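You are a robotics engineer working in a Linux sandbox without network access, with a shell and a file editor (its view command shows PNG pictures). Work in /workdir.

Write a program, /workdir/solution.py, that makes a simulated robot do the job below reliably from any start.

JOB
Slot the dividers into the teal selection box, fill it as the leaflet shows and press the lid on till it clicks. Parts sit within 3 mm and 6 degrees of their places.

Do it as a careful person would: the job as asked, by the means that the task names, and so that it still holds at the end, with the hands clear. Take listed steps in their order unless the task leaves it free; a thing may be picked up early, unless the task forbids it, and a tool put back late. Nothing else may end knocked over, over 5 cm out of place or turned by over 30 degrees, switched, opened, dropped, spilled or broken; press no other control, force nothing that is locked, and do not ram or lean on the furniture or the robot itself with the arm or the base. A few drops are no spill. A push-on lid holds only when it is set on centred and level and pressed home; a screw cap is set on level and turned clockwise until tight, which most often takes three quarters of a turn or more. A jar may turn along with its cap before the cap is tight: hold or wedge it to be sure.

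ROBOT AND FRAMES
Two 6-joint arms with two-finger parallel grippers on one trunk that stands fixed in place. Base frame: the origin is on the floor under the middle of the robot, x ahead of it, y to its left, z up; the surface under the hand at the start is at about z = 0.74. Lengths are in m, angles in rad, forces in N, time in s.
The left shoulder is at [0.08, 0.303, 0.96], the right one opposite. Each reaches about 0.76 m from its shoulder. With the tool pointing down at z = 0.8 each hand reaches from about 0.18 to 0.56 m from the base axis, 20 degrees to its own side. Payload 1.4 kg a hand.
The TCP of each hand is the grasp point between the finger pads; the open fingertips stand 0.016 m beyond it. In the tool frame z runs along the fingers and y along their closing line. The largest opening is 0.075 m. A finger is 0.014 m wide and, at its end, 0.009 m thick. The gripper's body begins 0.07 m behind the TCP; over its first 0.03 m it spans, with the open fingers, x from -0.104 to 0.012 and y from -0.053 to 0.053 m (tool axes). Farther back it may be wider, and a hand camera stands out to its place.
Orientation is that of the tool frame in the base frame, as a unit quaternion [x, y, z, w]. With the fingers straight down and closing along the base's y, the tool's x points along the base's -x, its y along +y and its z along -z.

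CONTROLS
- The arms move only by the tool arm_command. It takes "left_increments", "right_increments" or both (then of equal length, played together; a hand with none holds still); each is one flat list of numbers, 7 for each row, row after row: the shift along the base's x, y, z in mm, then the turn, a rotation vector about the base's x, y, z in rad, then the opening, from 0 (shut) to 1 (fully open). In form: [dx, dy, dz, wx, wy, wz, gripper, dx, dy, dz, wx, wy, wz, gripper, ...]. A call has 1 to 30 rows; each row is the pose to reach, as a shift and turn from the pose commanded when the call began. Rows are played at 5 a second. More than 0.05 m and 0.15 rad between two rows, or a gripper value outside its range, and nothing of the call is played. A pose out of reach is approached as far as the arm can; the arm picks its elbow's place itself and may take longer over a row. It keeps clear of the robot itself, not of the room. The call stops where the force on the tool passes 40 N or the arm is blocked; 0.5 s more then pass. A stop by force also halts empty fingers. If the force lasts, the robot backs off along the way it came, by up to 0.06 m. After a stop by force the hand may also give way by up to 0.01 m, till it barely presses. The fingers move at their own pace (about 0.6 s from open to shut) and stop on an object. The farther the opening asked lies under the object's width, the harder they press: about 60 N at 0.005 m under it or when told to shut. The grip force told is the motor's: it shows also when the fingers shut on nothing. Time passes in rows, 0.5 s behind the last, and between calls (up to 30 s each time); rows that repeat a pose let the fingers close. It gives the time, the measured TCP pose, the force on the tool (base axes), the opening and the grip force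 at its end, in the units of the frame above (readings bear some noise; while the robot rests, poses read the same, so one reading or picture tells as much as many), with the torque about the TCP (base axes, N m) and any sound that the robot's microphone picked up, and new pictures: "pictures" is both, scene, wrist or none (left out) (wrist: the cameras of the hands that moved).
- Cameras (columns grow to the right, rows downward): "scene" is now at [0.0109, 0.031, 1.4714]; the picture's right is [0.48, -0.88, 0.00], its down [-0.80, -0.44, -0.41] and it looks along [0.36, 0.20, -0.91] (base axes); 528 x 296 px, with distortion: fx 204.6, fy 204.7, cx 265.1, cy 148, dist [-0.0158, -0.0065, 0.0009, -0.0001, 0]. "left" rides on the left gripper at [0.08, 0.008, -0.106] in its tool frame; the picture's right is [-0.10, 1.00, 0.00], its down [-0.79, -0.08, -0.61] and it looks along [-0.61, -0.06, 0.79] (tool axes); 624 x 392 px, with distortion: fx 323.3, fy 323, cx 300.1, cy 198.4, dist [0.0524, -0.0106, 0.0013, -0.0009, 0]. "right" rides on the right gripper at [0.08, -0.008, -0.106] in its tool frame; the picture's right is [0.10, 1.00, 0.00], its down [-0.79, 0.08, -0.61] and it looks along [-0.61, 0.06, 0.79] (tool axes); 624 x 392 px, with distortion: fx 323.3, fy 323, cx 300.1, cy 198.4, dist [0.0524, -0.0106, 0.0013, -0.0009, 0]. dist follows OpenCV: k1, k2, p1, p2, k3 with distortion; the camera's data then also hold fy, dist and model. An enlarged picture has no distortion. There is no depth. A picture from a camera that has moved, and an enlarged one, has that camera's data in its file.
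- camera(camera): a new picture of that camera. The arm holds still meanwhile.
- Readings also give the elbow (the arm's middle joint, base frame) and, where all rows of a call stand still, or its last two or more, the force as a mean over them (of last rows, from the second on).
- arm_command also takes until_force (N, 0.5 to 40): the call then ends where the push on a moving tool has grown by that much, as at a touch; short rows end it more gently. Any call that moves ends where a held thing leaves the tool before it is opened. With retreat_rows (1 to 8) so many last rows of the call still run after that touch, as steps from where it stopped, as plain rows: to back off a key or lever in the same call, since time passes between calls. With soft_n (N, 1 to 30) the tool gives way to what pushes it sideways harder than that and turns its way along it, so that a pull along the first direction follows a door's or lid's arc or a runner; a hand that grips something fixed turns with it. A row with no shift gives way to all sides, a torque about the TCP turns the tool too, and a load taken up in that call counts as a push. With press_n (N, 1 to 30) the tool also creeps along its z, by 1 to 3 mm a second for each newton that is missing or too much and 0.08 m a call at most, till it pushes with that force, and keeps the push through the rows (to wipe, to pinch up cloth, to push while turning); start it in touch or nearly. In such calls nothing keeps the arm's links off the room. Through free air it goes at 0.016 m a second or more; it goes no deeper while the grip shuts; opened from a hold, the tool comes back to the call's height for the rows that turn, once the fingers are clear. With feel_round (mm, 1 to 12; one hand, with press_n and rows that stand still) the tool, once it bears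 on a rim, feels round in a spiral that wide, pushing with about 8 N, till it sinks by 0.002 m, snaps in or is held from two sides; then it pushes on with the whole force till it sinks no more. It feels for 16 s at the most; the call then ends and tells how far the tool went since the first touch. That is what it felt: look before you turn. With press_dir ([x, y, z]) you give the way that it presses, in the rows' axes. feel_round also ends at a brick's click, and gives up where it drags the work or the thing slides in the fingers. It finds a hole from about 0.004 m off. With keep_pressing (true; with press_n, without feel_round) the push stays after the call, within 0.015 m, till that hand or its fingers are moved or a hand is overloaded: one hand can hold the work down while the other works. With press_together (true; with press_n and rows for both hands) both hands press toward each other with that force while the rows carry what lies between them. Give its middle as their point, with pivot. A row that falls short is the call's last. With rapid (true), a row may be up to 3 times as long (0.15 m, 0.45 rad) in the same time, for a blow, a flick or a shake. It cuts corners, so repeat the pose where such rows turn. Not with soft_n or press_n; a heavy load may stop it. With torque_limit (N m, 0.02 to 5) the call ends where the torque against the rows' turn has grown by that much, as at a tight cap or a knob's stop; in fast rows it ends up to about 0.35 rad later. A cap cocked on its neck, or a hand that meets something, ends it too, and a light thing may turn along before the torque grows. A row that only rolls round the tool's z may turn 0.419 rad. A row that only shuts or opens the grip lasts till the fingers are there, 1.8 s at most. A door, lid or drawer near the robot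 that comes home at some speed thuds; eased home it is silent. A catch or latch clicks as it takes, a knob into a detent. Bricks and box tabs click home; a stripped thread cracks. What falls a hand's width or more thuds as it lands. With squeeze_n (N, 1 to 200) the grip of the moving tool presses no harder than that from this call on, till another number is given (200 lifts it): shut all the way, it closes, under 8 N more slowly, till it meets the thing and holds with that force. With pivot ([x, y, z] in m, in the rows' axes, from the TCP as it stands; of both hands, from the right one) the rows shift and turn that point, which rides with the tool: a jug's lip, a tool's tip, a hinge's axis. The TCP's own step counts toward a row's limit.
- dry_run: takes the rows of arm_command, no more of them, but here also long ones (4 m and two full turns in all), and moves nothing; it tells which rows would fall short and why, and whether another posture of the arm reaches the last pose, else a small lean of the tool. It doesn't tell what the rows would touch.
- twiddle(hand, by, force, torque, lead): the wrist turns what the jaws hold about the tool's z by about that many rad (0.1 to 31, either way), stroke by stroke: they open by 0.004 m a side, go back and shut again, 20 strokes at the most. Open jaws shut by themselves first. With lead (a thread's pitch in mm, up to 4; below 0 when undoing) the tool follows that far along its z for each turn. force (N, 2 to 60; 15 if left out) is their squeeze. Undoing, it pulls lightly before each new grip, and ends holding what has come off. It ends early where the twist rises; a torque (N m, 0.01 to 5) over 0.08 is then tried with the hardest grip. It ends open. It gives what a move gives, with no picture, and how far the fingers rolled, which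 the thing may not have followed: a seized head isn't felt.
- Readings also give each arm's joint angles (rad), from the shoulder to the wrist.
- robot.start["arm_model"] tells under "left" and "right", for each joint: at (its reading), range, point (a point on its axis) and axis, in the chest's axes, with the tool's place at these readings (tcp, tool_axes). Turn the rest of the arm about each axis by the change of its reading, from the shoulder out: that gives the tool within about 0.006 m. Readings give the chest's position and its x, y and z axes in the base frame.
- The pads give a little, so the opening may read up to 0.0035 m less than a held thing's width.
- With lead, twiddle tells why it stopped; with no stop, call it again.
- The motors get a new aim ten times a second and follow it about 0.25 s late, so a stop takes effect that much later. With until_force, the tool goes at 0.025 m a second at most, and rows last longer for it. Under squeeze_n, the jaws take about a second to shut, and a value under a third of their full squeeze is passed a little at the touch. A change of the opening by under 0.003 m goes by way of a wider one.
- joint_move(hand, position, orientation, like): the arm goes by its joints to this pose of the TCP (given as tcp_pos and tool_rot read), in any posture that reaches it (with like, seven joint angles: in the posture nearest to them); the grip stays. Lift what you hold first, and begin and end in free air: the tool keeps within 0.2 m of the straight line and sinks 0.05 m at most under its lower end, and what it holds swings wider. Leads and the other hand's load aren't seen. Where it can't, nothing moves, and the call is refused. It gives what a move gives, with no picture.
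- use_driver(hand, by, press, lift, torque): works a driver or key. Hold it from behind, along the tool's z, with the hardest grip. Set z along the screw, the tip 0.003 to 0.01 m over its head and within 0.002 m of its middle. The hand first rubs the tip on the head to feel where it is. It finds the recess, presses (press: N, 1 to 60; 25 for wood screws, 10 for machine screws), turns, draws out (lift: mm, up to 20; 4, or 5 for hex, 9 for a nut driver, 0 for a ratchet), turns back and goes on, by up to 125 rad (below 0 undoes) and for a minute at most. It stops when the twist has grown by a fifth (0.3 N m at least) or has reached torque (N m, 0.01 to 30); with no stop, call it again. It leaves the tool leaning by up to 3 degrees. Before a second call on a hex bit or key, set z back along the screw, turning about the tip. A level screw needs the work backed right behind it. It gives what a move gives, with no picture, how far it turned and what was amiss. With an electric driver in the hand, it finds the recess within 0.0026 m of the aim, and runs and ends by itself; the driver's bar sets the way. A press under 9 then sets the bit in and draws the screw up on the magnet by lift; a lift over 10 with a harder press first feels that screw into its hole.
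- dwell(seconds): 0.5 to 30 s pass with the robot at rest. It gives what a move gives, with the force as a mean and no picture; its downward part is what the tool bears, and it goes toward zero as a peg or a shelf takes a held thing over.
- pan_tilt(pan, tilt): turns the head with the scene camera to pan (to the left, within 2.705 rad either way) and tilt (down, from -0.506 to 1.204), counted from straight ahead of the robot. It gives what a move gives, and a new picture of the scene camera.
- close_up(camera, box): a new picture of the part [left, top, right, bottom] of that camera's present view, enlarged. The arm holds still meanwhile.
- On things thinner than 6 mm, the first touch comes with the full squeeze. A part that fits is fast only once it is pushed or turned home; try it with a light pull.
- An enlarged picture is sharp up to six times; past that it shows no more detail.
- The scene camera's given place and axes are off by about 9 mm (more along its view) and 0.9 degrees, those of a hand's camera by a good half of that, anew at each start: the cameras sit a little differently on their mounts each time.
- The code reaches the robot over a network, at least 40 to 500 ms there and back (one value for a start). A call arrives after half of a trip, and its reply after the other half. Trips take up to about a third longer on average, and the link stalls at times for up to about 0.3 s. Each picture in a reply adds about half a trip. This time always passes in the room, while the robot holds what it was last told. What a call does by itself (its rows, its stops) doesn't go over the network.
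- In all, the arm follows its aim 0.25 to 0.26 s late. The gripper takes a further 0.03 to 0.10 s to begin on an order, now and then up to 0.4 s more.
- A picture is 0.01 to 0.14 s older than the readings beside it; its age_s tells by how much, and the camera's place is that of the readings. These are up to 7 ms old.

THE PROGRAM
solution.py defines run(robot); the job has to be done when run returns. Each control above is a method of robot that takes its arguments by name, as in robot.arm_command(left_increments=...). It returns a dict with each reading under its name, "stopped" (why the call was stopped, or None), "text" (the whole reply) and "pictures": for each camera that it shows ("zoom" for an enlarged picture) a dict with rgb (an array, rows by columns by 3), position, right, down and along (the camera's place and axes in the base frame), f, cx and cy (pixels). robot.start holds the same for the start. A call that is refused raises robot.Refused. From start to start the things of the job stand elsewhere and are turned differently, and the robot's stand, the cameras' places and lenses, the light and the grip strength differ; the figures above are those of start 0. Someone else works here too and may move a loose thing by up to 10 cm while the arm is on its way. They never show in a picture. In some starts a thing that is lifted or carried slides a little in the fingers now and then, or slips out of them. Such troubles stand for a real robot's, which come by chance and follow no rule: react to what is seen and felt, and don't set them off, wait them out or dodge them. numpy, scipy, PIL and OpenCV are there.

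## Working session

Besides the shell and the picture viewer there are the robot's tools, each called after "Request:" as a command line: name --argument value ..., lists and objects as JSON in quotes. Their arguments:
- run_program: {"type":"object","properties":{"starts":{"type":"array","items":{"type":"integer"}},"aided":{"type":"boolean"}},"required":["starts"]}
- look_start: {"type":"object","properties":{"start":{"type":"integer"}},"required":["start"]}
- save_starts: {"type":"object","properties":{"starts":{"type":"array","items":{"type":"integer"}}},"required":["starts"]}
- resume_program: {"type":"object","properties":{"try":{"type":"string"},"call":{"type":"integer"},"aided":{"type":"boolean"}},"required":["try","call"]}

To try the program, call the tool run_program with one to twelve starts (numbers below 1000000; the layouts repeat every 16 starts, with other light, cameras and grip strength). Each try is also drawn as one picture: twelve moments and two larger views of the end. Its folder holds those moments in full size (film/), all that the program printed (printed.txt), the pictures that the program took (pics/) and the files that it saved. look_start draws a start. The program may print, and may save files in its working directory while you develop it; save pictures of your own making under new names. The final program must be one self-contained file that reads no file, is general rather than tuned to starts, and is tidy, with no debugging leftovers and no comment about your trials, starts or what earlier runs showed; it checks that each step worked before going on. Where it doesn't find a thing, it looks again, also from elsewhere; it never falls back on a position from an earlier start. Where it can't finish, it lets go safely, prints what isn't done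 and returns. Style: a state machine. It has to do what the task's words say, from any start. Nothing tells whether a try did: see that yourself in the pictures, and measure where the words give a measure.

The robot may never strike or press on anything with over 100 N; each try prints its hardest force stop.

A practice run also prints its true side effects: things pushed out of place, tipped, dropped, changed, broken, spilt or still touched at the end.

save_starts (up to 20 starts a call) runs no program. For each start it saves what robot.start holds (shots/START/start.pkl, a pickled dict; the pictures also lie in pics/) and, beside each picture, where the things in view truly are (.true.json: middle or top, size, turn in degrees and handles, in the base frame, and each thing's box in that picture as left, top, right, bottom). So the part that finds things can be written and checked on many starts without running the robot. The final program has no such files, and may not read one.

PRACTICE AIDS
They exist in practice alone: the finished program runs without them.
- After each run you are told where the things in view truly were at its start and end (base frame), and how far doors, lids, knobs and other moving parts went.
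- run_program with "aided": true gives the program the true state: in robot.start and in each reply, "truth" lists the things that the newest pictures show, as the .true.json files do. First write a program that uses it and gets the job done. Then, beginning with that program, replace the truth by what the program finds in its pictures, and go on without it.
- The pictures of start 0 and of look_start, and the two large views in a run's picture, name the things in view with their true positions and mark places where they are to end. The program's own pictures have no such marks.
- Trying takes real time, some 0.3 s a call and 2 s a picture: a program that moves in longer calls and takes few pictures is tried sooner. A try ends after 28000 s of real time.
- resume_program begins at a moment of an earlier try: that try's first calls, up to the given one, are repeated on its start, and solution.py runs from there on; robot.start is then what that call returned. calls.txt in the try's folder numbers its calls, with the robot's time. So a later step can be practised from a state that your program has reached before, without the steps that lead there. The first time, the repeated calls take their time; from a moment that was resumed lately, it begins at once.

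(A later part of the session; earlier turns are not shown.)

```bash
cd /workdir && sed -n 1,400p s/e_job.py
```

```text
# ---------------------------------------------------------------- planning a move

HOVER = 25 * MM


class Move:
    """How one arm is to take a part to a place. `hold` is the part's pose in the tool's frame;
    `pick` and `place` are the part's poses, turned so that the fingers close along their y."""

    def __init__(self, arm, part, pick, place, pitch):
        self.arm, self.part, self.kind = arm, part, part.kind
        self.pick, self.place, self.pitch = pick, place, pitch
        self.hold = inverse(part.kind.hand_on(pitch))
        self.warp, self.match = np.eye(4), 1.0
        self.goal, self.draw = None, 0.0

    def hand_at(self, pose):
        return pose @ inverse(self.hold)

    @property
    def held(self):
        return self.arm.pose @ self.hold

    @property
    def looks(self):
        return self.kind.model(racked=True) if self.kind in DIVIDERS else self.kind.model()

    def held_looks(self, **options):
        return self.kind.model(width=self.arm.width + MM, **options) if self.kind in BROWNIES else self.kind.model()

    @property
    def gripped(self):
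        return self.arm.holds(self.kind.grip)


def crowding(kind, pick, others):
    """How far the open fingers come within 6 mm of other brownies."""
    out = kind.wide / 2 + 4 * MM
    tips = apply(pick, [[x * MM, y, 0] for x in (-20, -7, 7) for y in (-out, out)])
    gaps = [np.abs(apply(inverse(other.pose), tips)[:, :2]).max(1).min() - BROWNIE / 2
            for other in others if other.kind in BROWNIES]
    return max(0.0, 6 * MM - min(gaps, default=1.0))


def sits_well(pose, place, within):
    twist = to_twist(inverse(place) @ pose)
    return np.linalg.norm(twist[:2]) < within and abs(twist[5]) < 0.07


def short_of(kind, hold, place, box):
    """How far above its place a part is let go, so that the fingertips stay out of narrow gaps."""
    if kind not in BROWNIES:
        return 0.0
    by_wall = np.abs(apply(inverse(box) @ place, [Y * BROWNIE / 2, -Y * BROWNIE / 2])[:, :2]).max() > 65 * MM
    tips = apply(inverse(box) @ place @ inverse(hold), [[x * MM, 0, FINGER_TIP] for x in (4, -8)])[:, 2].min()
    return max(MM, (3 * MM if by_wall else DIVIDER_TOP + 4 * MM) - tips)


def plan_move(arms, parts, loose, place, box):
    """The easiest way to bring one of some parts to a place, or None. The first arm is preferred."""
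    kind, best = parts[0].kind, (np.inf, None)
    for pitch in np.arange(0, 0.75, 0.1):
        hand = kind.hand_on(pitch)
        for rank, arm in enumerate(arms):
            def strain(pose):
                low = arm.strain(pose @ hand)
                return low if low == np.inf else max(low, arm.strain(raised(pose @ hand, 0.055)))

            basis = pitch + 2 * max(0.0, pitch - 0.35) + 0.25 * rank
            if basis + 30 * min(short_of(kind, inverse(hand), place @ T, box) for T in kind.turns) >= best[0]:
                continue
            places = [(short_of(kind, inverse(hand), place @ T, box), place @ T) for T in kind.turns]
            places = [(30 * short + strain(raised(T, short)), short, T) for short, T in places]
            least = basis + min(cost for cost, _, _ in places)
            for part in parts:
                others = [other for other in loose if other is not part]
                for pick in (part.pose @ T for T in kind.turns):
                    cost = 100 * crowding(kind, pick, others) + 0.1 * part.distance(box)
                    if least + cost < best[0]:
                        cost += basis + strain(pick)
                        for place_cost, short, T in places:
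                            total = cost + place_cost + 0.03 * abs(wrap(yaw_of(T) - yaw_of(pick)))
                            if total < best[0]:
                                best = (total, Move(arm, part, pick, T, pitch))
    return best[1]


def plan_draw(arms, loose, box, most):
    """A move that draws the rack away from the robot, if a divider stands too near it to be taken."""
    racked = sorted((part for part in loose if part.kind in DIVIDERS), key=lambda part: part.pose[0, 3])
    if not racked:
        return None
    arm = min(arms, key=lambda arm: abs(arm.chain.points[0, 1] - racked[0].pose[1, 3]))
    grips = [racked[0].pose @ T @ racked[0].kind.hand_on(0) for T in racked[0].kind.turns]
    need = next((s for s in np.arange(0, 60, 2) * MM if any(arm.reaches(frame(X * s) @ T) for T in grips)), 0.0)
    for part in racked[1:] if need > 0 and most > MM else []:
        move = plan_move([arm], [part], loose, frame(X * min(need + 6 * MM, most)) @ part.pose, box)
        if move is not None:
            move.draw = move.place[0, 3] - move.pick[0, 3]
            return move
    return None


# ---------------------------------------------------------------- the job

WORK_AREA = np.array([0.13, -0.56]), np.array([0.68, 0.58])
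BOX_PLAY = spread([0.4 * MM] * 2, 0.1 * MM, [0.001] * 2, 0.003)
ON_TABLE = spread([3 * MM] * 2, 1.0 * MM, [0.01] * 2, 0.05)
MAYBE_ASKEW = spread([3 * MM] * 3, [0.04] * 2, 0.001)
KNOB_IN_FINGERS = spread(4 * MM, 0.4 * MM, 3 * MM, 0.03, 0.03, 0.001)
DIVIDER_IN_FINGERS = spread(0.2 * MM, 0.3 * MM, 0.3 * MM, 0.01, 0.003, 0.01)
BROWNIE_IN_FINGERS = spread(3 * MM, 0.5 * MM, 3 * MM, 0.015, 0.08, 0.03)
MOST_TRIES = 6
MOST_DRAW = 48 * MM


class Job:
    """The state machine. Each state is a method that returns the next state, or None at the end."""

    def __init__(self, robot):
        self.robot = robot
        self.arms = [Arm(robot, side) for side in ("left", "right")]
        self.busy = None
        self.anchor = self.box = self.scene = self.scene_fix = None
        self.loose, self.placed, self.audited = [], {}, set()
        self.fresh_start = self.find_box
        self.move = None
        self.holding = False
        self.drawn = 0.0
        self.tries = Counter()

    def run(self, state):
        while state is not None:
            dbg("--", state.__name__, lvl=2)  #DBG
            try:
                state = state()
            except (Halted, self.robot.Refused):
                dbg("HALTED in", state.__name__, __import__('sys').exc_info()[1])  #DBG
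                state = self.recover

    # -- helpers

    @property
    def goal(self):
        return next((place for place in LEAFLET if place not in self.placed), None)

    def again(self, what, most):
        """Count a try at something for the present place; whether there may be another."""
        self.tries[what] += 1
        return self.tries[what] <= most

    def park(self):
        """Take the arm that is at work away from the table."""
        arm = self.busy
        if arm is None:
            return
        if arm.pose[2, 3] < 0.86:
            arm.line(raised(arm.pose, 0.87 - arm.pose[2, 3]), 0.015, 0, hold=0)
        arm.go(hand_down([0.3, 0.45 if arm.side == "left" else -0.45, 1.1], 0, 0.5), 0.04)
        self.busy = None

    def engage(self, arm):
        """Let one arm have the table to itself."""
        if self.busy is not arm:
            self.park()
        self.busy = arm

    def release(self, opening=None):
        move, arm = self.move, self.move.arm
        arm.grip(opening or move.kind.parted, 4)
        self.holding = False
        arm.line(raised(arm.pose, 0.045), 0.008, 0, hold=0)
        arm.aim = None

    def zoom(self, point, times):
        half = self.scene.size / times / 2
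        middle = np.clip(self.scene.pixels(point), half, self.scene.size - half)
        box = np.round(np.r_[middle - half, middle + half]).astype(int).tolist()
        view = View(self.robot.close_up(camera="scene", box=box)["pictures"]["zoom"])
        view.pose = self.scene_fix @ view.pose
        return view

    def hide_contents(self, view, but=None):
        for place in self.placed:
            if place is not but and place.kind is not LID:
                view.hide(apply(inverse(view.pose) @ self.box @ place.pose, place.kind.corners), 2)

    def sight_box(self, arm, view, held=None, lidded=False):
        """Fit the box in a hand's view, which tells where that hand is. Returns whether it was seen."""
        bare = view.hidden.copy()
        self.hide_contents(view)
        if held is not None and not lidded:
            view.hide(apply(inverse(arm.mount) @ held.hold, held.kind.corners), 4)
        model, least = (partial(box_edges, tone=DUSKY), 0.3) if lidded else (box_edges, 0.5)
        box = arm.measure(view, self.anchor, model, BOX_PLAY, least, reaches=FAR_REACHES[1:] if lidded else REACHES)
        if box is None:
            dbg("box first", arm.last_fit.shift * 1000, "share %.2f" % arm.last_fit.share)  #DBG
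            guesses = box_guesses(view, inverse(view.pose) @ self.anchor, 0.06)
            box = arm.measure(view, self.anchor, model, BOX_PLAY, least, guesses, FAR_REACHES)
        view.hidden = bare
        dbg("box", arm.side, arm.last_fit.shift * 1000, "share %.2f n %d s %.1f" % (arm.last_fit.share, arm.last_fit.count, arm.last_fit.surprise), lvl=2 if box is not None else 1)  #DBG
        if box is not None:
            self.box = box
        return box is not None

    def head_on_box(self):
        """An enlarged view of the box from the head, placed by the box's edges."""
        view = self.zoom(self.box[:3, 3] + Z * 0.005, 4.5)
        for arm in self.arms:
            arm.hide_in(view)
        bare = view.hidden.copy()
        self.hide_contents(view)
        doubt = spread([0.7 * MM] * 3, [0.003] * 3)
        fit = best_fit(view, box_edges, inverse(view.pose) @ self.box, doubt, reaches=(4, 2.5, 2))
        if fit.share > 0.4:
            view.pose = self.box @ inverse(fit.T)
        dbg("head box", fit.shift * 1000, "share %.2f" % fit.share, lvl=2)  #DBG
        view.hidden = bare
        return view

    def take_stock(self, views, low, high, kinds):
        """Replace what is known of the loose parts in the part of the table that some views show."""
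        plan = Plan(views, TRAYED_TOP, np.maximum(low, WORK_AREA[0]), np.minimum(high, WORK_AREA[1]))
        finders = {find_brownies: BROWNIES, find_dividers: DIVIDERS, find_lid: [LID]}
        wanted = [place.kind for place in LEAFLET if place not in self.placed and place.kind in kinds]
        for finder, its_kinds in finders.items():
            if any(kind in wanted for kind in its_kinds):
                found = [part for part in finder(plan, self.loose)
                         if part.kind is LID or part.distance(self.box) > BOX_HALF * 1.2]
                dbg("found", [(p.kind.name[:7], np.round(p.pose[:3, 3] * 1000).astype(int).tolist()) for p in found], lvl=2)  #DBG
                self.loose = found + [part for part in self.loose if part.kind not in its_kinds or not (
                    plan.covers(part) or any(part.kind is LID or part.distance(new.pose) < 15 * MM for new in found))]

    # -- states: getting to know the table

    def find_box(self):
        for arm in self.arms:
            self.engage(arm)
        self.park()
        for pan, tilt in ((0, 1.1), (0.3, 1.0), (-0.3, 1.0)):
            self.scene = View(self.robot.pan_tilt(pan=pan, tilt=tilt)["pictures"]["scene"])
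            self.scene_fix = np.eye(4)
            rough = spot_box(Plan([self.scene], BOX_TOP, *WORK_AREA))
            if rough is None:
                continue
            view = self.zoom(rough[:3, 3], 4)
            expected = inverse(view.pose) @ rough
            doubt = spread([20 * MM] * 3, [0.015] * 2, 0.05)
            fits = [best_fit(view, box_edges, expected, doubt, [guess]) for guess in box_guesses(view, expected, 0.06)]
            fit = max(fits, key=lambda fit: fit.count * teal_share(view, fit.T) ** 4)
            dbg("scene box", fit.shift * 1000, "share %.2f" % fit.share)  #DBG
            if fit.share > 0.7 and teal_share(view, fit.T) > 0.9:
                seen = view.pose @ fit.T
                self.anchor = self.box = level([*seen[:2, 3], BOX_TOP], yaw_of(seen))
                self.scene_fix = self.box @ inverse(seen)
                self.scene.pose = self.scene_fix @ self.scene.pose
                self.fresh_start = self.calibrate
                return self.calibrate
        return self.give_up

    def calibrate(self):
        """Let each hand see the box from several sides, to learn the errors of its arm and its camera."""
        for arm in self.arms:
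            self.engage(arm)
            inward = 1 if arm.side == "right" else -1
            views = []
            for yaw, pitch, back, aside, up in ((20, 0, 0, 0, 100), (-25, 12, 30, -30, 70), (0, 0, -20, 30, 55),
                                                (50, 20, 40, 0, 90), (90, 0, 0, 30, 55), (100, 15, 30, -30, 100)):
                for lean in range(0, 45, 5):
                    T = hand_down(self.box[:3, 3] + Z * up * MM, inward * np.radians(yaw), np.radians(pitch + lean))
                    T[:2, 3] += (unit(T[:2, 0]) * (back + 2 * lean) + T[:2, 1] * aside * inward) * MM
                    if arm.reaches(T):
                        arm.go(T, opening=FULL_OPENING)
                        views.append(arm.look())
                        break
            if not (arm.find_mount(views) and self.learn_errors(arm, views) >= 3):
                return self.calibrate if self.again("calibrate", 1) else self.give_up
        self.fresh_start = self.survey
        return self.survey

    def learn_errors(self, arm, views):
        """Fit the box in a hand's views, in two rounds. Returns in how many of them it was seen."""
        seen = []
        for view in views * 2:
            if view not in seen:
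                arm.hide_hand(view, FULL_OPENING)
                expected = inverse(arm.model(*view.reading)[0] @ arm.mount) @ self.anchor
                guesses = [expected, *box_guesses(view, expected, 0.06 if seen else 0.15)]
                if arm.measure(view, self.anchor, box_edges, BOX_PLAY / 10, 0.72, guesses, FAR_REACHES) is not None:
                    seen.append(view)
                dbg("cal", arm.side, arm.last_fit.shift * 1000, "share %.2f s %.1f" % (arm.last_fit.share, arm.last_fit.surprise), lvl=2 if view in seen else 1)  #DBG
        return len(seen)

    def survey(self):
        """Find the loose parts with the head's camera."""
        self.park()
        shift = np.array([30, 70, 0]) * MM * (0, 1, -1)[self.tries["survey"] % 3]
        views = [self.zoom(shift + [x, y, TABLE], 4) for x in (0.28, 0.5) for y in (-0.35, -0.11, 0.13, 0.39)]
        self.loose = []
        self.take_stock(views, *WORK_AREA, (*DIVIDERS, *BROWNIES, LID))
        dbg("survey", [p.kind.name[:7] for p in self.loose])  #DBG
        return self.choose

    def sweep(self):
        """Look over the table with the hands' cameras for a part that the head doesn't see."""
        for y, yaw in ((0.38, 0.2), (0.14, 0.0), (0.2, -0.9), (-0.2, 0.9), (-0.14, 0.0), (-0.38, -0.2)):
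            arm, T = self.arms[y < 0], hand_down([0.27, y, 0.93], yaw)
            if arm.reaches(T):
                self.engage(arm)
                arm.go(T, opening=FULL_OPENING)
                self.take_stock([arm.look()], *WORK_AREA, [self.goal.kind])
                if any(part.kind is self.goal.kind for part in self.loose):
                    break
        return self.choose

    # -- states: fetching a part

    def choose(self):
        goal = self.goal
        dbg_state(self)  #DBG
        due = {place for place in self.placed if place.kind not in DIVIDERS} - self.audited
        if due and (goal is None or goal.kind is LID):
            return self.audit
        if goal is None:
            return self.finish
        if not self.again("choose", 3 * MOST_TRIES):
            return self.give_up
        parts = [part for part in self.loose if part.kind is goal.kind]
        arms = self.arms if goal.kind in BROWNIES else self.arms[::-1]
        self.move = plan_draw(arms, self.loose, self.box, MOST_DRAW - self.drawn)
        if self.move is None and parts:
            self.move = plan_move(arms, parts, self.loose, self.box @ goal.pose, self.box)
        if self.move is None:
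            dbg("no plan for", goal.kind.name, len(parts))  #DBG
            return self.survey if self.again("survey", 2) else self.sweep if self.again("sweep", 2) else self.give_up
        dbg("== %d" % LEAFLET.index(goal), goal.kind.name, self.move.arm.side, self.move.pick[:3, 3] * 1000, "yaw %.0f>%.0f pitch %.1f" % (np.degrees(yaw_of(self.move.pick)), np.degrees(yaw_of(self.move.place)), self.move.pitch))  #DBG
        self.move.goal = goal
        return self.scout

    def scout(self):
        """Look at the part and its neighbours from a little way off."""
        move, arm = self.move, self.move.arm
        self.engage(arm)
        arm.go(raised(move.hand_at(move.pick), HOVER) @ frame(-Z * 0.06), opening=move.kind.wide)
        middle = move.pick[:2, 3]
        self.take_stock([arm.look()], middle - 0.13, middle + 0.13, [move.kind])
        for part in self.loose:
            pick = part.kind.nearest(part.pose, move.pick)
            change = to_twist(inverse(move.pick) @ pick)
            if part.kind is move.kind and np.linalg.norm(change[:3]) < 15 * MM and np.linalg.norm(change[3:]) < 0.15:
                move.part, move.pick = part, pick
                return self.take_aim
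        dbg("scout: gone")  #DBG
        return self.choose

    def take_aim(self):
        move, arm, kind = self.move, self.move.arm, self.move.kind
        for _ in range(3):
            arm.line(raised(move.hand_at(move.pick), HOVER), 0.007)
            view = arm.look()
            near = steps_to(8 * MM, MM)
            guess = search(view, inverse(view.pose) @ move.pick, move.looks, (0, near), (1, near))
            free = MAYBE_ASKEW if kind is LID else ON_TABLE
            pose = arm.measure(view, move.pick, move.looks, free, 0.55, [guess], (5, 3, 2))
            dbg("aim", arm.last_fit.shift * 1000, "share %.2f s %.1f" % (arm.last_fit.share, arm.last_fit.surprise), lvl=2 if pose is not None else 1)  #DBG
            if pose is None:
                self.loose.remove(move.part)
                return self.back_off
            move.pick = move.part.pose = pose
            miss = to_twist(inverse(raised(pose, HOVER)) @ move.held)
            dbg("  miss", miss * 1000, lvl=2)  #DBG
            if np.abs(miss[:2]).max() < 5 * MM and abs(miss[5]) < 0.04:
                break
        return self.grasp

    def grasp(self):
        move, arm, kind = self.move, self.move.arm, self.move.kind
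        for _ in range(3):
            arm.line(move.hand_at(move.pick), 0.004)
            if abs((move.held - move.pick)[2, 3]) < 2 * MM:
                break
        arm.trim(move.hand_at(move.pick), 0.9 * MM)
        view = arm.look()
        doubt = spread([0.8 * MM] * 2, 0.6 * MM, [0.004] * 2, 0.01)
        fit = best_fit(view, move.looks, inverse(view.pose) @ move.pick, doubt, reaches=(6, 3, 2))
        dbg("last look", fit.shift * 1000, "share %.2f" % fit.share)  #DBG
        if fit.share < 0.35:
            return self.back_off
        # The fingers centre the part between them, and square it unless its knob is round.
        off = to_twist(inverse(move.held) @ view.pose @ fit.T) * [1, 0, 1, kind is LID, 1, kind is LID]
        arm.clasp(kind.grip)
        move.hold = move.hold @ from_twist(off)
        dbg("grasp off", off * 1000, "width %.1f" % (arm.width * 1000), arm.pinch)  #DBG
        if not move.gripped:
            return self.back_off
        if move.draw:
            return self.draw_rack
        if kind in BROWNIES:
            self.learn_warp(arm.look())
        self.loose.remove(move.part)
```

```bash
cd /workdir && sed -n 400,800p s/e_job.py
```

```text
        self.loose.remove(move.part)
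        self.holding = True
        arm.line(raised(arm.pose, BOX_TOP + 12 * MM + kind.size[2] - move.held[2, 3]), 0.007, 0.3, hold=0)
        return self.show_divider if kind in DIVIDERS else self.carry

    def back_off(self):
        dbg("BACK OFF")  #DBG
        self.release(self.move.kind.wide)
        return self.choose

    def draw_rack(self):
        """Draw the rack out by the gripped divider."""
        move, arm = self.move, self.move.arm
        before, extra = arm.pose, 0.0
        for _ in range(4):
            arm.line(frame(X * (move.draw + extra)) @ before, 0.003, 0)
            drawn = (arm.pose - before)[0, 3]
            dbg("drawn", move.draw * 1000, (arm.pose - before)[:3, 3] * 1000, arm.force)  #DBG
            if drawn > move.draw - 2 * MM:
                break
            extra = min(extra + 0.8 * (move.draw - drawn), 15 * MM)
        self.drawn += max(drawn, 2 * MM)
        for part in self.loose:
            if part.kind in DIVIDERS:
                part.pose = frame(X * drawn) @ part.pose
        self.release()
        return self.choose

    # -- states: putting it in place

    def seek_held(self, view, reach, tilt):
        """Search for a brownie or the lid in the fingers, as far as it may have slid and turned."""
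        move = self.move
        T = inverse(move.arm.mount) @ move.hold @ move.warp
        near = steps_to(reach, 1.5 * MM)
        guess = search(view, T, move.held_looks(), (0, near), (2, near), (4, steps_to(tilt, 0.04)))
        doubt = KNOB_IN_FINGERS if move.kind is LID else BROWNIE_IN_FINGERS
        fits = [best_fit(view, move.held_looks(), start, doubt, reaches=(5, 3, 2, 2)) for start in (T, guess)]
        fit = max(fits, key=lambda fit: fit.count + 3 * (fit is fits[0]))
        dbg("seek held", to_twist(inverse(T) @ fit.T) * 1000, "share %.2f n %d w %.1f" % (fit.share, fit.count, move.arm.width * 1000))  #DBG
        return fit

    def learn_warp(self, view):
        """Note how far the fit of a freshly squeezed brownie is from where it truly is."""
        fit = self.seek_held(view, 3 * MM, 0.04)
        self.move.warp = inverse(self.move.hold) @ self.move.arm.mount @ fit.T
        self.move.match = fit.share

    def held_still(self, view, **options):
        """Whether a brownie lies in the fingers as it did."""
        move = self.move
        expected = inverse(move.arm.mount) @ move.hold @ move.warp
        fit = best_fit(view, move.held_looks(**options), expected, spread([0.15 * MM] * 3, [0.004] * 3), reaches=(2,))
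        dbg("held still", "share %.2f of %.2f w %.1f f %.1f" % (fit.share, move.match, move.arm.width * 1000, self.robot.last.get(move.arm.side + "_finger_force", -1)), lvl=2)  #DBG
        return fit.share > (0.4 if options else max(0.45, 0.75 * move.match))

    def sight_held(self, view):
        """Measure how the part lies in the fingers. Returns whether it is there."""
        move, arm, kind = self.move, self.move.arm, self.move.kind
        if not move.gripped:
            return False
        if kind in BROWNIES and self.held_still(view):
            return True
        if kind not in DIVIDERS:
            fit = self.seek_held(view, 12 * MM, 0.6 if kind in BROWNIES else 0.16)
            move.match = fit.share
        else:
            fit = best_fit(view, move.held_looks(), inverse(arm.mount) @ move.hold, DIVIDER_IN_FINGERS)
            dbg("held", fit.shift * 1000, "share %.2f n %d w %.1f" % (fit.share, fit.count, arm.width * 1000), lvl=2 if fit.share > 0.4 and fit.surprise < 2 else 1)  #DBG
        if fit.share > 0.4:
            move.hold = arm.mount @ fit.T @ inverse(move.warp)
        return fit.share > 0.4 or kind in DIVIDERS

    def sight_side_on(self):
        """Measure from the head how a divider lies along the fingers."""
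        move = self.move
        view = self.head_on_box()
        doubt = spread(10 * MM, 0.4 * MM, 2 * MM, 0.01, 0.1, 0.004)
        expected = inverse(view.pose) @ move.held
        guess = search(view, expected, move.kind.model(),
                       (0, steps_to(30 * MM, 1.5 * MM)), (2, steps_to(9 * MM, 1.5 * MM)), (4, steps_to(0.5, 0.02)))
        fit = best_fit(view, move.kind.model(), expected, doubt, [guess], (4, 2.5, 2))
        dbg("side on", fit.shift * 1000, "share %.2f n %d" % (fit.share, fit.count))  #DBG
        seen = fit.share > 0.6 and fit.doubt[0, 0] < MM ** 2
        if seen:
            move.hold = move.hold @ from_twist(fit.shift * [1, 0, 1, 0, 1, 0])
        return seen

    @property
    def place(self):
        return self.move.kind.nearest(self.box @ self.move.goal.pose, self.move.place)

    @property
    def over_place(self):
        """The part's pose with its foot just above the rim."""
        kind = self.move.kind
        return raised(self.place, BOX_TOP + (12 if kind is LID else 8) * MM + kind.size[2] - self.place[2, 3])

    def miss(self, pose):
        """The held part's twist away from a pose, and how far that puts its ends off sideways."""
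        twist = to_twist(inverse(pose) @ self.move.held)
        return twist, np.linalg.norm(twist[:2]) + abs(twist[5]) * self.move.kind.size[0] / 2

    def sight_both(self):
        move, arm = self.move, self.move.arm
        view = arm.look()
        held = self.sight_held(view)
        return self.sight_box(arm, view, move, move.kind is LID) and held

    def show_divider(self):
        """Hold the divider across the head's line of sight, and measure how it lies along the fingers."""
        move, arm = self.move, self.move.arm
        across = self.box @ level([SLOT, 0, 16 * MM + DIVIDER[2]], np.pi / 2)
        shown = min((across @ T for T in move.kind.turns),
                    key=lambda T: arm.strain(move.hand_at(T)) + abs(wrap(yaw_of(T) - yaw_of(move.place))))
        arm.go(move.hand_at(shown), 0.02)
        self.sight_both()
        return self.carry if self.sight_side_on() else self.recover

    def carry(self):
        """Bring the part over its place, turned as suits the way that it lies in the fingers."""
        move, arm = self.move, self.move.arm
        if move.kind not in DIVIDERS:
            view = arm.look()
            if not self.sight_held(view):
                return self.recover
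            if move.kind is LID:
                squared = square_lid(view, move.held)
                move.hold = move.hold if squared is None else inverse(arm.pose) @ squared

        def cost(place):
            short = short_of(move.kind, move.hold, place, self.box)
            strain = max(arm.strain(move.hand_at(raised(place, height))) for height in (short, 0.05))
            return strain + 30 * short + 0.1 * abs(wrap(yaw_of(place) - yaw_of(move.place)))

        best = min((self.place @ T for T in move.kind.turns), key=cost)
        if cost(best) < np.inf:
            move.place = best
        else:
            dbg("NO REACH")  #DBG
            if move.kind not in DIVIDERS:
                return self.put_back
            # The box's floor will turn a divider level that hangs askew in the fingers.
            move.hold = frame(move.hold[:3, 3], inverse(move.kind.hand_on(move.pitch))[:3, :3])
        arm.go(move.hand_at(raised(self.over_place, 0.012)), 0.02)
        return self.align

    def align(self):
        move, arm = self.move, self.move.arm
        arm.line(move.hand_at(self.over_place))
        for attempt in range(6):
            if not self.sight_both():
                return self.recover
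            twist, off = self.miss(self.over_place)
            dbg("  align", twist * 1000, lvl=2)  #DBG
            tilt = np.abs(twist[3:5]).max()
            if off > 8 * MM or tilt > 0.1:
                return self.recover
            if off < ((2.0 if move.kind in BROWNIES else 1.0) + 0.2 * attempt) * MM and tilt < 0.025:
                break
            if off > 3 * MM or tilt > 0.015:
                arm.line(move.hand_at(self.over_place))
            arm.trim(move.hand_at(self.over_place))
        if move.kind is LID:
            return self.press_lid
        return self.lower_brownie if move.kind in BROWNIES else self.dip_divider

    def lower_brownie(self):
        move, arm = self.move, self.move.arm
        short = short_of(move.kind, move.hold, self.place, self.box)
        arm.line(move.hand_at(raised(self.place, short + MM)))
        for attempt in range(5):
            view = arm.look()
            self.sight_box(arm, view, move)
            target = raised(self.place, short)
            twist, off = self.miss(target)
            still = self.held_still(view, boxed=True)
            dbg("lowered", twist * 1000, arm.force)  #DBG
            if off > 5 * MM or not (still or self.tries["recover"] > 1):
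                return self.recover
            level_enough = twist[2] < 3 * MM and np.abs(twist[3:5]).max() < 0.03
            if level_enough and off < (0.8 + 0.1 * attempt) * MM:
                break
            if not level_enough:
                arm.line(move.hand_at(raised(target, MM)))
            arm.trim(move.hand_at(target))
        return self.let_go

    def dip_divider(self):
        """Lower the divider's foot inside the rim. Where an end lands on the rim, rise and shift away from it."""
        move, arm = self.move, self.move.arm
        dipped = raised(self.over_place, -18 * MM)
        arm.line(move.hand_at(dipped), 0.002, 0, hold=2)
        twist, _ = self.miss(dipped)
        dbg("dipped", twist * 1000, arm.force, "torque %.2f" % (arm.torque @ dipped[:3, 1]))  #DBG
        if twist[2] < 4 * MM:
            return self.thread_divider
        if not self.again("dip", 5 * (1 + self.tries["recover"])):
            return self.recover
        move.hold = move.hold @ frame(-X * 2.5 * MM * np.sign(arm.torque @ dipped[:3, 1] - 0.07))
        arm.line(move.hand_at(raised(self.over_place, 6 * MM)))
        return self.align

    def thread_divider(self):
        """Bring the divider's ends over their slots, leaving it along its length where the walls have put it."""
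        move, arm = self.move, self.move.arm
        for _ in range(3):
            self.sight_box(arm, arm.look(), move)
            target = self.place @ frame(X * self.miss(self.place)[0][0])
            dbg("thread", self.miss(self.place)[0] * 1000)  #DBG
            if self.miss(target)[1] < 0.9 * MM:
                break
            arm.trim(move.hand_at(target))
        return self.lower_divider

    def lower_divider(self):
        move, arm = self.move, self.move.arm
        arm.line(move.hand_at(raised(self.place, -3 * MM)), 0.003, 0, hold=2)
        self.sight_box(arm, arm.look(), move)
        twist, _ = self.miss(self.place)
        dbg("lowered", twist * 1000, arm.force)  #DBG
        return self.let_go if twist[2] < (12 if self.tries["recover"] else 4) * MM else self.recover

    def press_lid(self):
        move, arm = self.move, self.move.arm
        arm.line(move.hand_at(raised(self.place, 9 * MM)), 0.003, 0.3)
        seen = self.sight_both()
        dbg("lid near", self.miss(self.place)[0] * 1000)  #DBG
        arm.trim(move.hand_at(self.place))
        dbg("lid trimmed", self.miss(self.place)[0] * 1000)  #DBG
        if seen and self.miss(self.place)[1] < 2.5 * MM:
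            arm.line(move.hand_at(raised(self.place, 2 * MM)), 0.003, 0)
            with suppress(Halted):
                arm.grip(0, 10, press_n=30, press_dir=[0, 0, -1])
            arm.aim = None
            dbg("pressed", self.miss(self.place)[0] * 1000, "snap" in arm.heard)  #DBG
            if self.miss(self.place)[0][2] < (3 if "snap" in arm.heard else -2) * MM:
                return self.let_go
        return self.recover

    def let_go(self):
        self.release()
        return self.inspect

    # -- states: checking and mending

    def sight_placed(self, view, move):
        """The pose of a part that should sit at its place in the box, or None."""
        kind, place = move.kind, move.kind.nearest(self.box @ move.goal.pose, move.place)
        model = kind.model(boxed=True) if kind in BROWNIES else kind.model()
        expected = inverse(view.pose) @ place
        guesses = [expected]
        if kind in BROWNIES:
            near = steps_to(6 * MM, MM)
            guesses.append(search(view, expected, model, (0, near), (1, near), (5, steps_to(0.28, 0.07))))
        doubt = spread([4 * MM] * 2, 0.3 * MM, [0.003] * 2, 0.1 if kind in BROWNIES else 0.01)
        fit = best_fit(view, model, expected, doubt, guesses, (5, 3, 2, 2))
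        dbg("placed", kind.name[:7], move.goal.pose[:2, 3] * 1000, "world", (place[:3, :3] @ fit.shift[:3] * 1000)[:2], "%.1f deg" % np.degrees(fit.shift[5]), "share %.2f" % fit.share)  #DBG
        return view.pose @ fit.T if fit.share > (0.5 if kind in BROWNIES else 0.35) else None

    def inspect(self):
        """See that the part sits in its place, from the hand or else from the head."""
        move, arm, kind = self.move, self.move.arm, self.move.kind
        arm.grip(FULL_OPENING, 3)
        view = arm.look()
        self.placed[move.goal] = move
        self.sight_box(arm, view, lidded=kind is LID)
        seen = self.sight_placed(view, move)
        if seen is None:
            self.park()
            view = self.head_on_box()
            seen = self.sight_placed(view, move)
        if kind is LID:
            missing = seen is None or not sits_well(seen, self.place, 4 * MM)
        else:
            missing = seen is None and self.shows_teal(view, move.goal)
        if missing:
            dbg("NOT THERE")  #DBG
            del self.placed[move.goal]
            return self.survey
        within = ((1.3 if move.goal in self.audited else 1.8) + 0.15 * self.tries["nudge"]) * MM
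        if kind in BROWNIES and seen is not None and not sits_well(seen, self.place, within) and self.again("nudge", 4):
            move.pick = seen
            return self.nudge
        self.tries.clear()
        return self.choose

    def shows_teal(self, view, place):
        """Whether a view is mostly teal where the top of a part belongs."""
        reach = 0.4 * place.kind.size[0]
        tints = view.tints_at(apply(self.box @ place.pose, np.linspace(-reach, reach, 21)[:, None] * X))
        return len(tints) > 0 and np.median(tints[:, 0]) < -0.12

    def nudge(self):
        """Slide a brownie to the middle of its cell with the fingertips on its top."""
        move, arm, kind = self.move, self.move.arm, self.move.kind
        move.hold = inverse(kind.hand_on(move.pitch, 2 * MM))
        if self.busy is not arm:
            return self.revisit
        arm.grip(14 * MM, 3)
        for height in (24 * MM, 10 * MM):
            arm.line(move.hand_at(raised(move.pick, height)), 0.004)
        arm.trim(move.hand_at(move.pick), 1.5 * MM)
        arm.line(move.hand_at(move.pick), 0.002, 0)
        dbg("nudge", self.miss(move.pick)[0] * 1000, arm.force)  #DBG
        touch = inverse(move.pick) @ arm.pose
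        arm.trim(self.place @ touch)
        dbg("nudged", to_twist(inverse(self.place @ touch) @ arm.pose) * 1000, arm.force)  #DBG
        arm.line(raised(arm.pose, 0.05), 0.008, 0, hold=0)
        return self.inspect

    def audit(self):
        """With the hands away, see from the head that the brownies, or the lid, still sit in their places."""
        self.park()
        view = self.head_on_box()
        for place, move in self.placed.items():
            if place.kind not in DIVIDERS and place not in self.audited:
                self.audited.add(place)
                self.move, seen = move, self.sight_placed(view, move)
                if seen is None or not sits_well(seen, self.place, 2.1 * MM):
                    return self.revisit
        return self.choose

    def revisit(self):
        """Bring the hand back over a placed part for a close look."""
        move = self.move
        dbg("REVISIT")  #DBG
        self.engage(move.arm)
        move.arm.go(raised(self.place @ move.kind.hand_on(move.pitch), 0.06), opening=FULL_OPENING)
        return self.inspect

    # -- states: setbacks and the end

    def recover(self):
        """After a stop or a doubt: rise clear, and go on with the part if it is still held."""
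        move, arm = self.move, self.busy
        if arm is None or not self.again("recover", MOST_TRIES):
            return self.give_up
        dbg("RECOVER", arm.width * 1000, arm.pose[:3, 3] * 1000)  #DBG
        arm.look()  #DBG
        if self.box is not None: self.zoom(arm.pose[:3, 3], 3)  #DBG
        at_place = self.holding and self.miss(self.place)[1] < 10 * MM
        self.holding = self.holding and move.gripped
        if not self.holding:
            arm.grip(max(arm.opening, arm.width + 8 * MM))
        if arm.pose[2, 3] < 0.85:
            arm.line(raised(arm.pose, 0.855 - arm.pose[2, 3]), 0.006, 0)
        self.holding = self.holding and move.gripped
        if not self.holding:
            return self.revisit if at_place and move.kind is not LID else self.fresh_start
        if move.kind in DIVIDERS:
            return self.show_divider
        return self.carry if self.tries["recover"] % 3 else self.put_back

    def set_down(self):
        """Set the held part down where it was taken from."""
        move, arm = self.move, self.move.arm
        T = move.hand_at(move.pick)
        if not arm.reaches(T):
            T = move.pick @ move.kind.hand_on(move.pitch)
        arm.line(raised(arm.pose, max(0.0, 0.85 - arm.pose[2, 3])), 0.006, 0)
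        arm.go(raised(T, 0.06), 0.02)
        arm.line(T, 0.004, 0)
        self.release(move.kind.wide)

    def put_back(self):
        """Set the held part down, to take it afresh."""
        dbg("PUT BACK")  #DBG
        self.set_down()
        return self.survey

    def give_up(self):
        with suppress(Halted, self.robot.Refused):
            if self.holding:
                self.set_down()
        with suppress(Halted, self.robot.Refused):
            if self.busy is not None:
                self.busy.grip(max(self.busy.opening, self.busy.width + 8 * MM))
            self.park()
        missing = Counter(place.kind.name for place in LEAFLET if place not in self.placed)
        print("Not done:", ", ".join(f"{count} x {name}" for name, count in missing.items()) or "the last check")
        return None

    def finish(self):
        self.park()
        print("The box is filled and its lid is on.")
        return None


def run(robot):
    robot = Counted(robot)  #DBG
    job = Job(robot)
    return dbg_run(job, job.find_box)  #DBG
    job.run(job.find_box)
```

```bash
cd /workdir && cat s/a_geo.py s/b_view.py s/c_parts.py
```

```text
"""Slot the dividers into the teal selection box, fill it as the leaflet shows and press the lid on.

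The head's camera finds the box and the loose parts. The arms' readings are too coarse for the
fits, so each hand's camera keeps track of where the hand truly is by the edges of the box and
the parts. The class Job holds the state machine; each part goes through the states

    choose > scout > take_aim > grasp > carry > align > (lower or press) > let_go > inspect

and a state whose check fails leads to one that mends it, or at last to give_up.
Poses are 4 x 4 matrices; a twist is a shift followed by a rotation vector.
"""

from collections import Counter, namedtuple
from contextlib import suppress
from functools import cached_property, partial

import cv2
import numpy as np
from scipy.ndimage import gaussian_filter1d, map_coordinates, maximum_filter
from scipy.spatial.transform import Rotation

X, Y, Z = np.eye(3)
MM = 0.001


# ---------------------------------------------------------------- geometry

def turn(w):
    return cv2.Rodrigues(np.asarray(w, float))[0]


def turn_vector(R):
    return Rotation.from_matrix(R).as_rotvec()


def frame(p=(0, 0, 0), R=None):
    T = np.eye(4)
    T[:3, 3] = p
    if R is not None:
        T[:3, :3] = R
    return T


def level(p, yaw=0.0):
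    return frame(p, turn(Z * yaw))


def inverse(T):
    return frame(-T[:3, :3].T @ T[:3, 3], T[:3, :3].T)


def apply(T, points):
    return np.asarray(points, float) @ T[:3, :3].T + T[:3, 3]


def from_twist(v):
    return frame(v[:3], turn(v[3:]))


def to_twist(T):
    return np.r_[T[:3, 3], turn_vector(T[:3, :3])]


def raised(T, height):
    return frame(Z * height) @ T


def yaw_of(T):
    return np.arctan2(T[1, 0], T[0, 0])


def wrap(angle, period=2 * np.pi):
    return (angle + period / 2) % period - period / 2


def unit(v):
    return v / np.maximum(np.linalg.norm(v, axis=-1, keepdims=True), 1e-12)


def skew(v):
    return np.cross(np.eye(3), v)


def spread(*sigmas):
    return np.diag(np.square(np.hstack(sigmas)))


def hand_down(p, yaw=0.0, pitch=0.0):
    """Tool pose with the fingers down; pitch leans them away from the hand's camera."""
    return frame(p, turn(Z * yaw) @ turn(-Y * pitch) @ np.diag([-1.0, 1.0, -1.0]))


# ---------------------------------------------------------------- pictures and edge fitting

TEAL, DUSKY = np.array([-1.0, 0.5, 0.5]), np.array([-1.0, 0.3, 0.3])
LIGHT = np.array([0.4, 0.3, 0.3])

# How many pixels to either side of a model's edges the rounds of a fit look.
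REACHES, FAR_REACHES = (8, 4, 2.5, 2), (20, 12, 6, 4, 2.5, 2)


class View:
    """A picture with its lens, its place in the world and the pixels hidden by the hand."""

    def __init__(self, picture):
        self.picture = picture
        self.rgb = np.asarray(picture["rgb"], np.float32)
        self.size = np.array(self.rgb.shape[1::-1])
        axes = np.array([picture["right"], picture["down"], picture["along"]]).T
        self.pose = frame(picture["position"], Rotation.from_matrix(axes).as_matrix())
        self.focal = np.array([picture["f"], picture.get("fy", picture["f"])])
        self.centre = np.array([picture["cx"], picture["cy"]])
        self.dist = np.array(picture.get("dist", np.zeros(5)), float)
        self.hidden = np.zeros(self.rgb.shape[:2], np.uint8)
        self.reading = None

    @cached_property
    def slopes(self):
        soft = cv2.GaussianBlur(self.rgb, (0, 0), 1.2)
        return np.stack(np.gradient(soft, axis=(1, 0)), -1)

    @cached_property
    def tints(self):
        """Redness, yellowness and lightness in logarithms, less the picture's colour cast."""
        tints = np.log(self.rgb + 10) @ np.float32([[1, 0, 1 / 3], [-1, 1, 1 / 3], [0, -1, 1 / 3]])
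        hues, grey = tints[::4, ::4, :2].reshape(-1, 2), np.zeros(2)
        for radius in (0.25, 0.15, 0.1):
            near = np.linalg.norm(hues - grey, axis=1) < radius
            grey = np.median(hues[near], 0) if near.any() else grey
        return tints - np.float32([*grey, 0])

    def project(self, points):
        """Pixels of points that are given in the camera's frame."""
        depth = np.maximum(points[..., 2], 1e-3)
        x, y = (np.clip(points[..., i] / depth, -1.6, 1.6) for i in (0, 1))
        k1, k2, p1, p2, k3 = self.dist
        r2 = x * x + y * y
        k = 1 + r2 * (k1 + r2 * (k2 + r2 * k3))
        bent = [x * k + 2 * p1 * x * y + p2 * (r2 + 2 * x * x), y * k + p1 * (r2 + 2 * y * y) + 2 * p2 * x * y]
        return np.stack(bent, -1) * self.focal + self.centre

    def pixels(self, world_points):
        return self.project(apply(inverse(self.pose), world_points))

    def colours(self, uv):
        where = [uv[..., 1], uv[..., 0]]
        return np.stack([map_coordinates(self.rgb[..., c], where, order=1, mode="nearest") for c in range(3)], -1)

    def tints_at(self, world_points):
        """The tints at those of some points that the picture shows."""
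        uv = self.pixels(world_points)
        where = uv[self.shows(uv)].T[::-1]
        return np.stack([map_coordinates(self.tints[..., c], where, order=1) for c in range(3)], -1)

    def shows(self, uv):
        cell = np.clip(np.round(uv).astype(int), 0, self.size - 1)
        inside = np.all((uv > 3) & (uv < self.size - 4), -1)
        return inside & (self.hidden[cell[..., 1], cell[..., 0]] == 0)

    def hide(self, points, margin):
        """Mark the outline of points in the camera's frame as hidden."""
        hull = cv2.convexHull(np.round(self.project(points)).astype(np.int32))
        cv2.fillConvexPoly(self.hidden, hull, 1)
        cv2.polylines(self.hidden, [hull], True, 1, 2 * margin + 1)


class Edge:
    """Points along an edge of a model. Going outward the picture drops in `tone`, changes in any
    way if that is None, or has a thin bright line in it if `line` is set."""

    def __init__(self, points, along, outward, tone=None, least=2.5, line=False, span=1.5):
        self.points = points
        self.along, self.outward = (np.broadcast_to(v, points.shape) for v in (along, outward))
        self.tone, self.least, self.line, self.span = tone, least, line, span

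    def pictured(self, view, T):
        """The points that a view shows, their pixels, and the ways along and out across the edge."""
        uv = view.project(apply(T, self.points))
        seen = view.shows(uv)
        points, uv = self.points[seen], uv[seen]
        along = unit(view.project(apply(T, points + self.along[seen] * 1e-4)) - uv)
        across = along[:, ::-1] * [1, -1]
        outward = view.project(apply(T, points + self.outward[seen] * 1e-4)) - uv
        return points, uv, along, across * np.where(np.sum(across * outward, 1) < 0, -1, 1)[:, None]


def steps_to(span, step):
    count = int(round(span / step))
    return np.arange(-count, count + 1) * step


def search(view, T, model, *ranges):
    """The pose near T at which a model's edges stand out best. The ranges are (axis, values),
    with the axes of a twist: 0 to 2 shift and 3 to 5 turn."""
    grids = [[np.zeros(1)] * 3, [np.zeros(1)] * 3]
    for axis, values in ranges:
        grids[axis // 3][axis % 3] = values
    shifts, spins = (np.stack(np.meshgrid(*grid), -1).reshape(-1, 3) for grid in grids)
    best = (-np.inf, T)
    for spin in spins:
        turned = T @ frame(R=turn(spin))
        votes, count = np.zeros(len(shifts)), 10
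        for edge in model(inverse(turned)[:3, 3]):
            points, _, _, across = edge.pictured(view, turned)
            uv = view.project(apply(turned, points) + (shifts @ T[:3, :3].T)[:, None])
            cell = np.clip(np.round(uv).astype(int), 0, view.size - 1)
            slope = np.einsum("spcd,pd->spc", view.slopes[cell[..., 1], cell[..., 0]], across)
            strength = np.linalg.norm(slope, axis=2) if edge.tone is None else -slope @ edge.tone
            votes += np.sum(view.shows(uv) * strength / (np.abs(strength) + 3 * edge.least), 1)
            count += len(points)
        if votes.max() / count > best[0]:
            best = (votes.max() / count, T @ frame(shifts[np.argmax(votes)], turn(spin)))
    return best[1]


def trace(view, T, edge, reach):
    """Look for an edge within `reach` pixels of where the model's pose T puts it."""
    points, uv, along, across = edge.pictured(view, T)
    steps = np.arange(-reach - 4, reach + 4.1, 0.5)
    grid = uv[:, None] + steps[:, None] * across[:, None]
    strip = np.mean([view.colours(grid + k * along[:, None]) for k in np.arange(-edge.span, edge.span + 0.1, 1.5)], 0)
    if edge.line:
        strength = -4 * gaussian_filter1d(strip @ edge.tone, 2.4, axis=1, order=2)
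    else:
        slope = 2 * gaussian_filter1d(strip, 1.5, axis=1, order=1)
        strength = np.linalg.norm(slope, axis=2) if edge.tone is None else -slope @ edge.tone
    left, mid, right = strength[:, 7:-9], strength[:, 8:-8], strength[:, 9:-7]
    peaks = mid * ((mid >= left) & (mid > right) & (mid > edge.least))
    best = np.argmax(peaks / (1 + (steps[8:-8] / reach) ** 2), 1)
    rows = np.arange(len(points))
    a, b, c = left[rows, best], mid[rows, best], right[rows, best]
    offset = steps[8:-8][best] + np.clip(0.25 * (a - c) / np.minimum(a - 2 * b + c, -1e-6), -0.5, 0.5)
    hits = uv + offset[:, None] * across
    found = (peaks[rows, best] > 0) & view.shows(hits)
    return points[found], hits[found], across[found], len(points)


class Fit:
    """Pose T of a model in a camera's frame, from its edges and from an expected pose with the
    covariance `doubt`. `share` is the part of the visible edge points that agree with it."""

    def __init__(self, view, model, expected, doubt, guess, reaches):
        self.T = expected if guess is None else guess
        self.doubt, self.share, self.count = doubt, 0.0, 0
        prior = np.linalg.inv(doubt)
        for reach in reaches:
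            traces = [trace(view, self.T, edge, reach) for edge in model(inverse(self.T)[:3, 3])]
            if sum(len(t[0]) for t in traces) < 6:
                self.share, self.count = 0.0, 0
                break
            points, hits, across = (np.concatenate([t[i] for t in traces]) for i in range(3))
            scale = max(reach / 4, 0.5)

            def misses(T):
                return np.sum((view.project(apply(T, points)) - hits) * across, 1)

            for _ in range(4):
                miss = misses(self.T)
                J = np.array([misses(self.T @ from_twist(d)) - miss for d in 1e-6 * np.eye(6)]).T / 1e-6
                weight = 1 / (1 + (miss / scale) ** 2) / (1 + scale ** 2)
                self.doubt = np.linalg.inv(J.T @ (J * weight[:, None]) + prior)
                pull = J.T @ (weight * miss) + prior @ to_twist(inverse(expected) @ self.T)
                self.T = self.T @ from_twist(-self.doubt @ pull)
            self.count = int(np.sum(np.abs(misses(self.T)) < 1.0))
            self.share = self.count / sum(t[3] for t in traces)
        self.shift = to_twist(inverse(expected) @ self.T)
        self.surprise = float(np.sqrt(self.shift @ prior @ self.shift))


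def best_fit(view, model, expected, doubt, guesses=(None,), reaches=REACHES):
    """The fit, from one of several first guesses, that the most edge points agree with."""
    fit = max((Fit(view, model, expected, doubt, guess, reaches) for guess in guesses), key=lambda fit: fit.count)
    dbg_fit(view, fit, model)  #DBG
    return fit


# ---------------------------------------------------------------- the parts and the fingers

TABLE = 0.74
SIDES = np.array([X, Y, -X, -Y])

# The box's frame lies in the middle of its rim, at the rim's top.
BOX_TOP = TABLE + 45 * MM
BOX_HALF, RIM_RADIUS, BOX_DEPTH = 81 * MM, 1.5 * MM, 35.5 * MM
SLOT, CELL = 26 * MM, 52.3 * MM
DIVIDER = np.array([155, 3, 22]) * MM
BROWNIE, BROWNIE_HEIGHT = 40 * MM, 30 * MM
LID_HALF = 84.3 * MM
RACK_TOP, RACKED_TOP, TRAYED_TOP = TABLE + 12 * MM, TABLE + 30 * MM, TABLE + 33.5 * MM

# A finger's edges in the tool's frame (mm); y counts outward from its pad.
FINGER_FRONT = 6.0
FINGER_OUTER = np.array([[-36, -24, -14, -6, -2, 2, 8, 14], [17.2, 12.27, 8.0, 5.81, 5.32, 4.58, 3.53, 2.48]])
FINGER_BACK = np.array([[-40, -30, -20, -10, 0, 8, 15], [-65.9, -51.4, -38.1, -29.5, -19.9, -12.9, -7.0],
                        [1.68, 2.39, 0.94, 0.43, -0.31, -0.42, -0.31]])
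FINGER_TIP = 16 * MM
FULL_OPENING = 75 * MM


def square(half, steps):
    """Points on the sides of a level square, at some steps from the middle of each."""
    return np.concatenate([normal * half + steps[:, None] * np.cross(Z, normal) for normal in SIDES])


def finger_edges(opening):
    edges = []
    for side in (-1, 1):
        z = np.linspace(13, -35, 25)
        outer = np.c_[np.full(25, FINGER_FRONT), side * np.interp(z, *FINGER_OUTER), z]
        z = np.linspace(13, -39, 18)
        back = np.c_[np.interp(z, *FINGER_BACK[:2]), side * np.interp(z, *FINGER_BACK[::2]), z]
        pad = side * Y * opening / 2
        for points, outward in ((outer, side * Y), (back, -side * Y)):
            edges.append(Edge(points * MM + pad, unit(np.gradient(points, axis=0)), outward, least=6))
        tip = np.array([FINGER_FRONT * MM, side * MM, FINGER_TIP]) + pad
        edges.append(Edge(np.tile(tip, (4, 1)), Y, Z, least=6))
    return edges


def box_edges(eye, tone=TEAL):
    """The rim's outline against what is not of its tone, and the light line round the floor."""
    edges = []
    for normal in SIDES:
        along = np.cross(Z, normal)
        s = np.linspace(-72, 72, 37)[:, None] * MM
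        axis = normal * (BOX_HALF - RIM_RADIUS) - Z * RIM_RADIUS
        outward = unit(np.cross(axis - eye, along))
        outward *= np.sign(outward @ normal)
        beyond = eye @ normal - (BOX_HALF - RIM_RADIUS)
        if beyond < -4 * MM:
            edges.append(Edge(axis + outward * RIM_RADIUS + s * along, along, outward, tone))
        elif beyond > 4 * MM:
            edges.append(Edge(axis - outward * RIM_RADIUS + s * along, along, -outward, Y))
        if beyond < -20 * MM:
            floor = normal * 77.1 * MM - Z * 34.5 * MM + s[np.abs(np.abs(s[:, 0]) - SLOT) > 9 * MM] * along
            at_rim = floor + (eye - floor) * (-floor[:, 2:] / (eye[2] - floor[:, 2:]))
            edges.append(Edge(floor[np.abs(at_rim[:, :2]).max(1) < 76 * MM], along, normal, X, 0.8, line=True))
    return edges


def aim_at_box(view, T):
    """Turn the box's expected pose T in the camera's frame till it covers the teal patch."""
    corners = np.array([[x, y, z] for x in (-1, 1) for y in (-1, 1) for z in (-0.4, 0)]) * BOX_HALF
    outline = np.concatenate([np.linspace(a, b, 9) for a in corners for b in corners])
    step, pad = 4, 18
    small = view.size // step
    shape = np.zeros(small[::-1] + 2 * pad, np.float32)
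    hull = cv2.convexHull(np.round(view.project(apply(T, outline)) / step + pad).astype(np.int32))
    cv2.fillConvexPoly(shape, hull, 1)
    teal = np.where(view.rgb @ TEAL > 0.12 * view.rgb[..., 1] + 3, 1.0, -1.0) * (view.hidden == 0)
    teal = cv2.resize(teal.astype(np.float32), tuple(small.tolist()), interpolation=cv2.INTER_AREA)
    best = cv2.minMaxLoc(cv2.matchTemplate(shape, teal, cv2.TM_CCORR))[3]
    du, dv = (pad - np.array(best)) * step / view.focal
    return frame(R=turn([-dv, du, 0])) @ T


def box_guesses(view, T, span):
    """Poses near T that cover the teal patch, from nearer to farther by a part `span` of the distance."""
    return [aim_at_box(view, frame(k * T[:3, 3]) @ T) for k in steps_to(span, span / 3)]


def teal_share(view, T):
    """The part of the box's rim, at the pose T in the camera's frame, that the picture shows as teal."""
    rim = square(BOX_HALF - RIM_RADIUS, steps_to(72 * MM, 4 * MM))
    return np.sum(view.tints_at(apply(view.pose @ T, rim))[:, 0] < -0.1) / len(rim)
```

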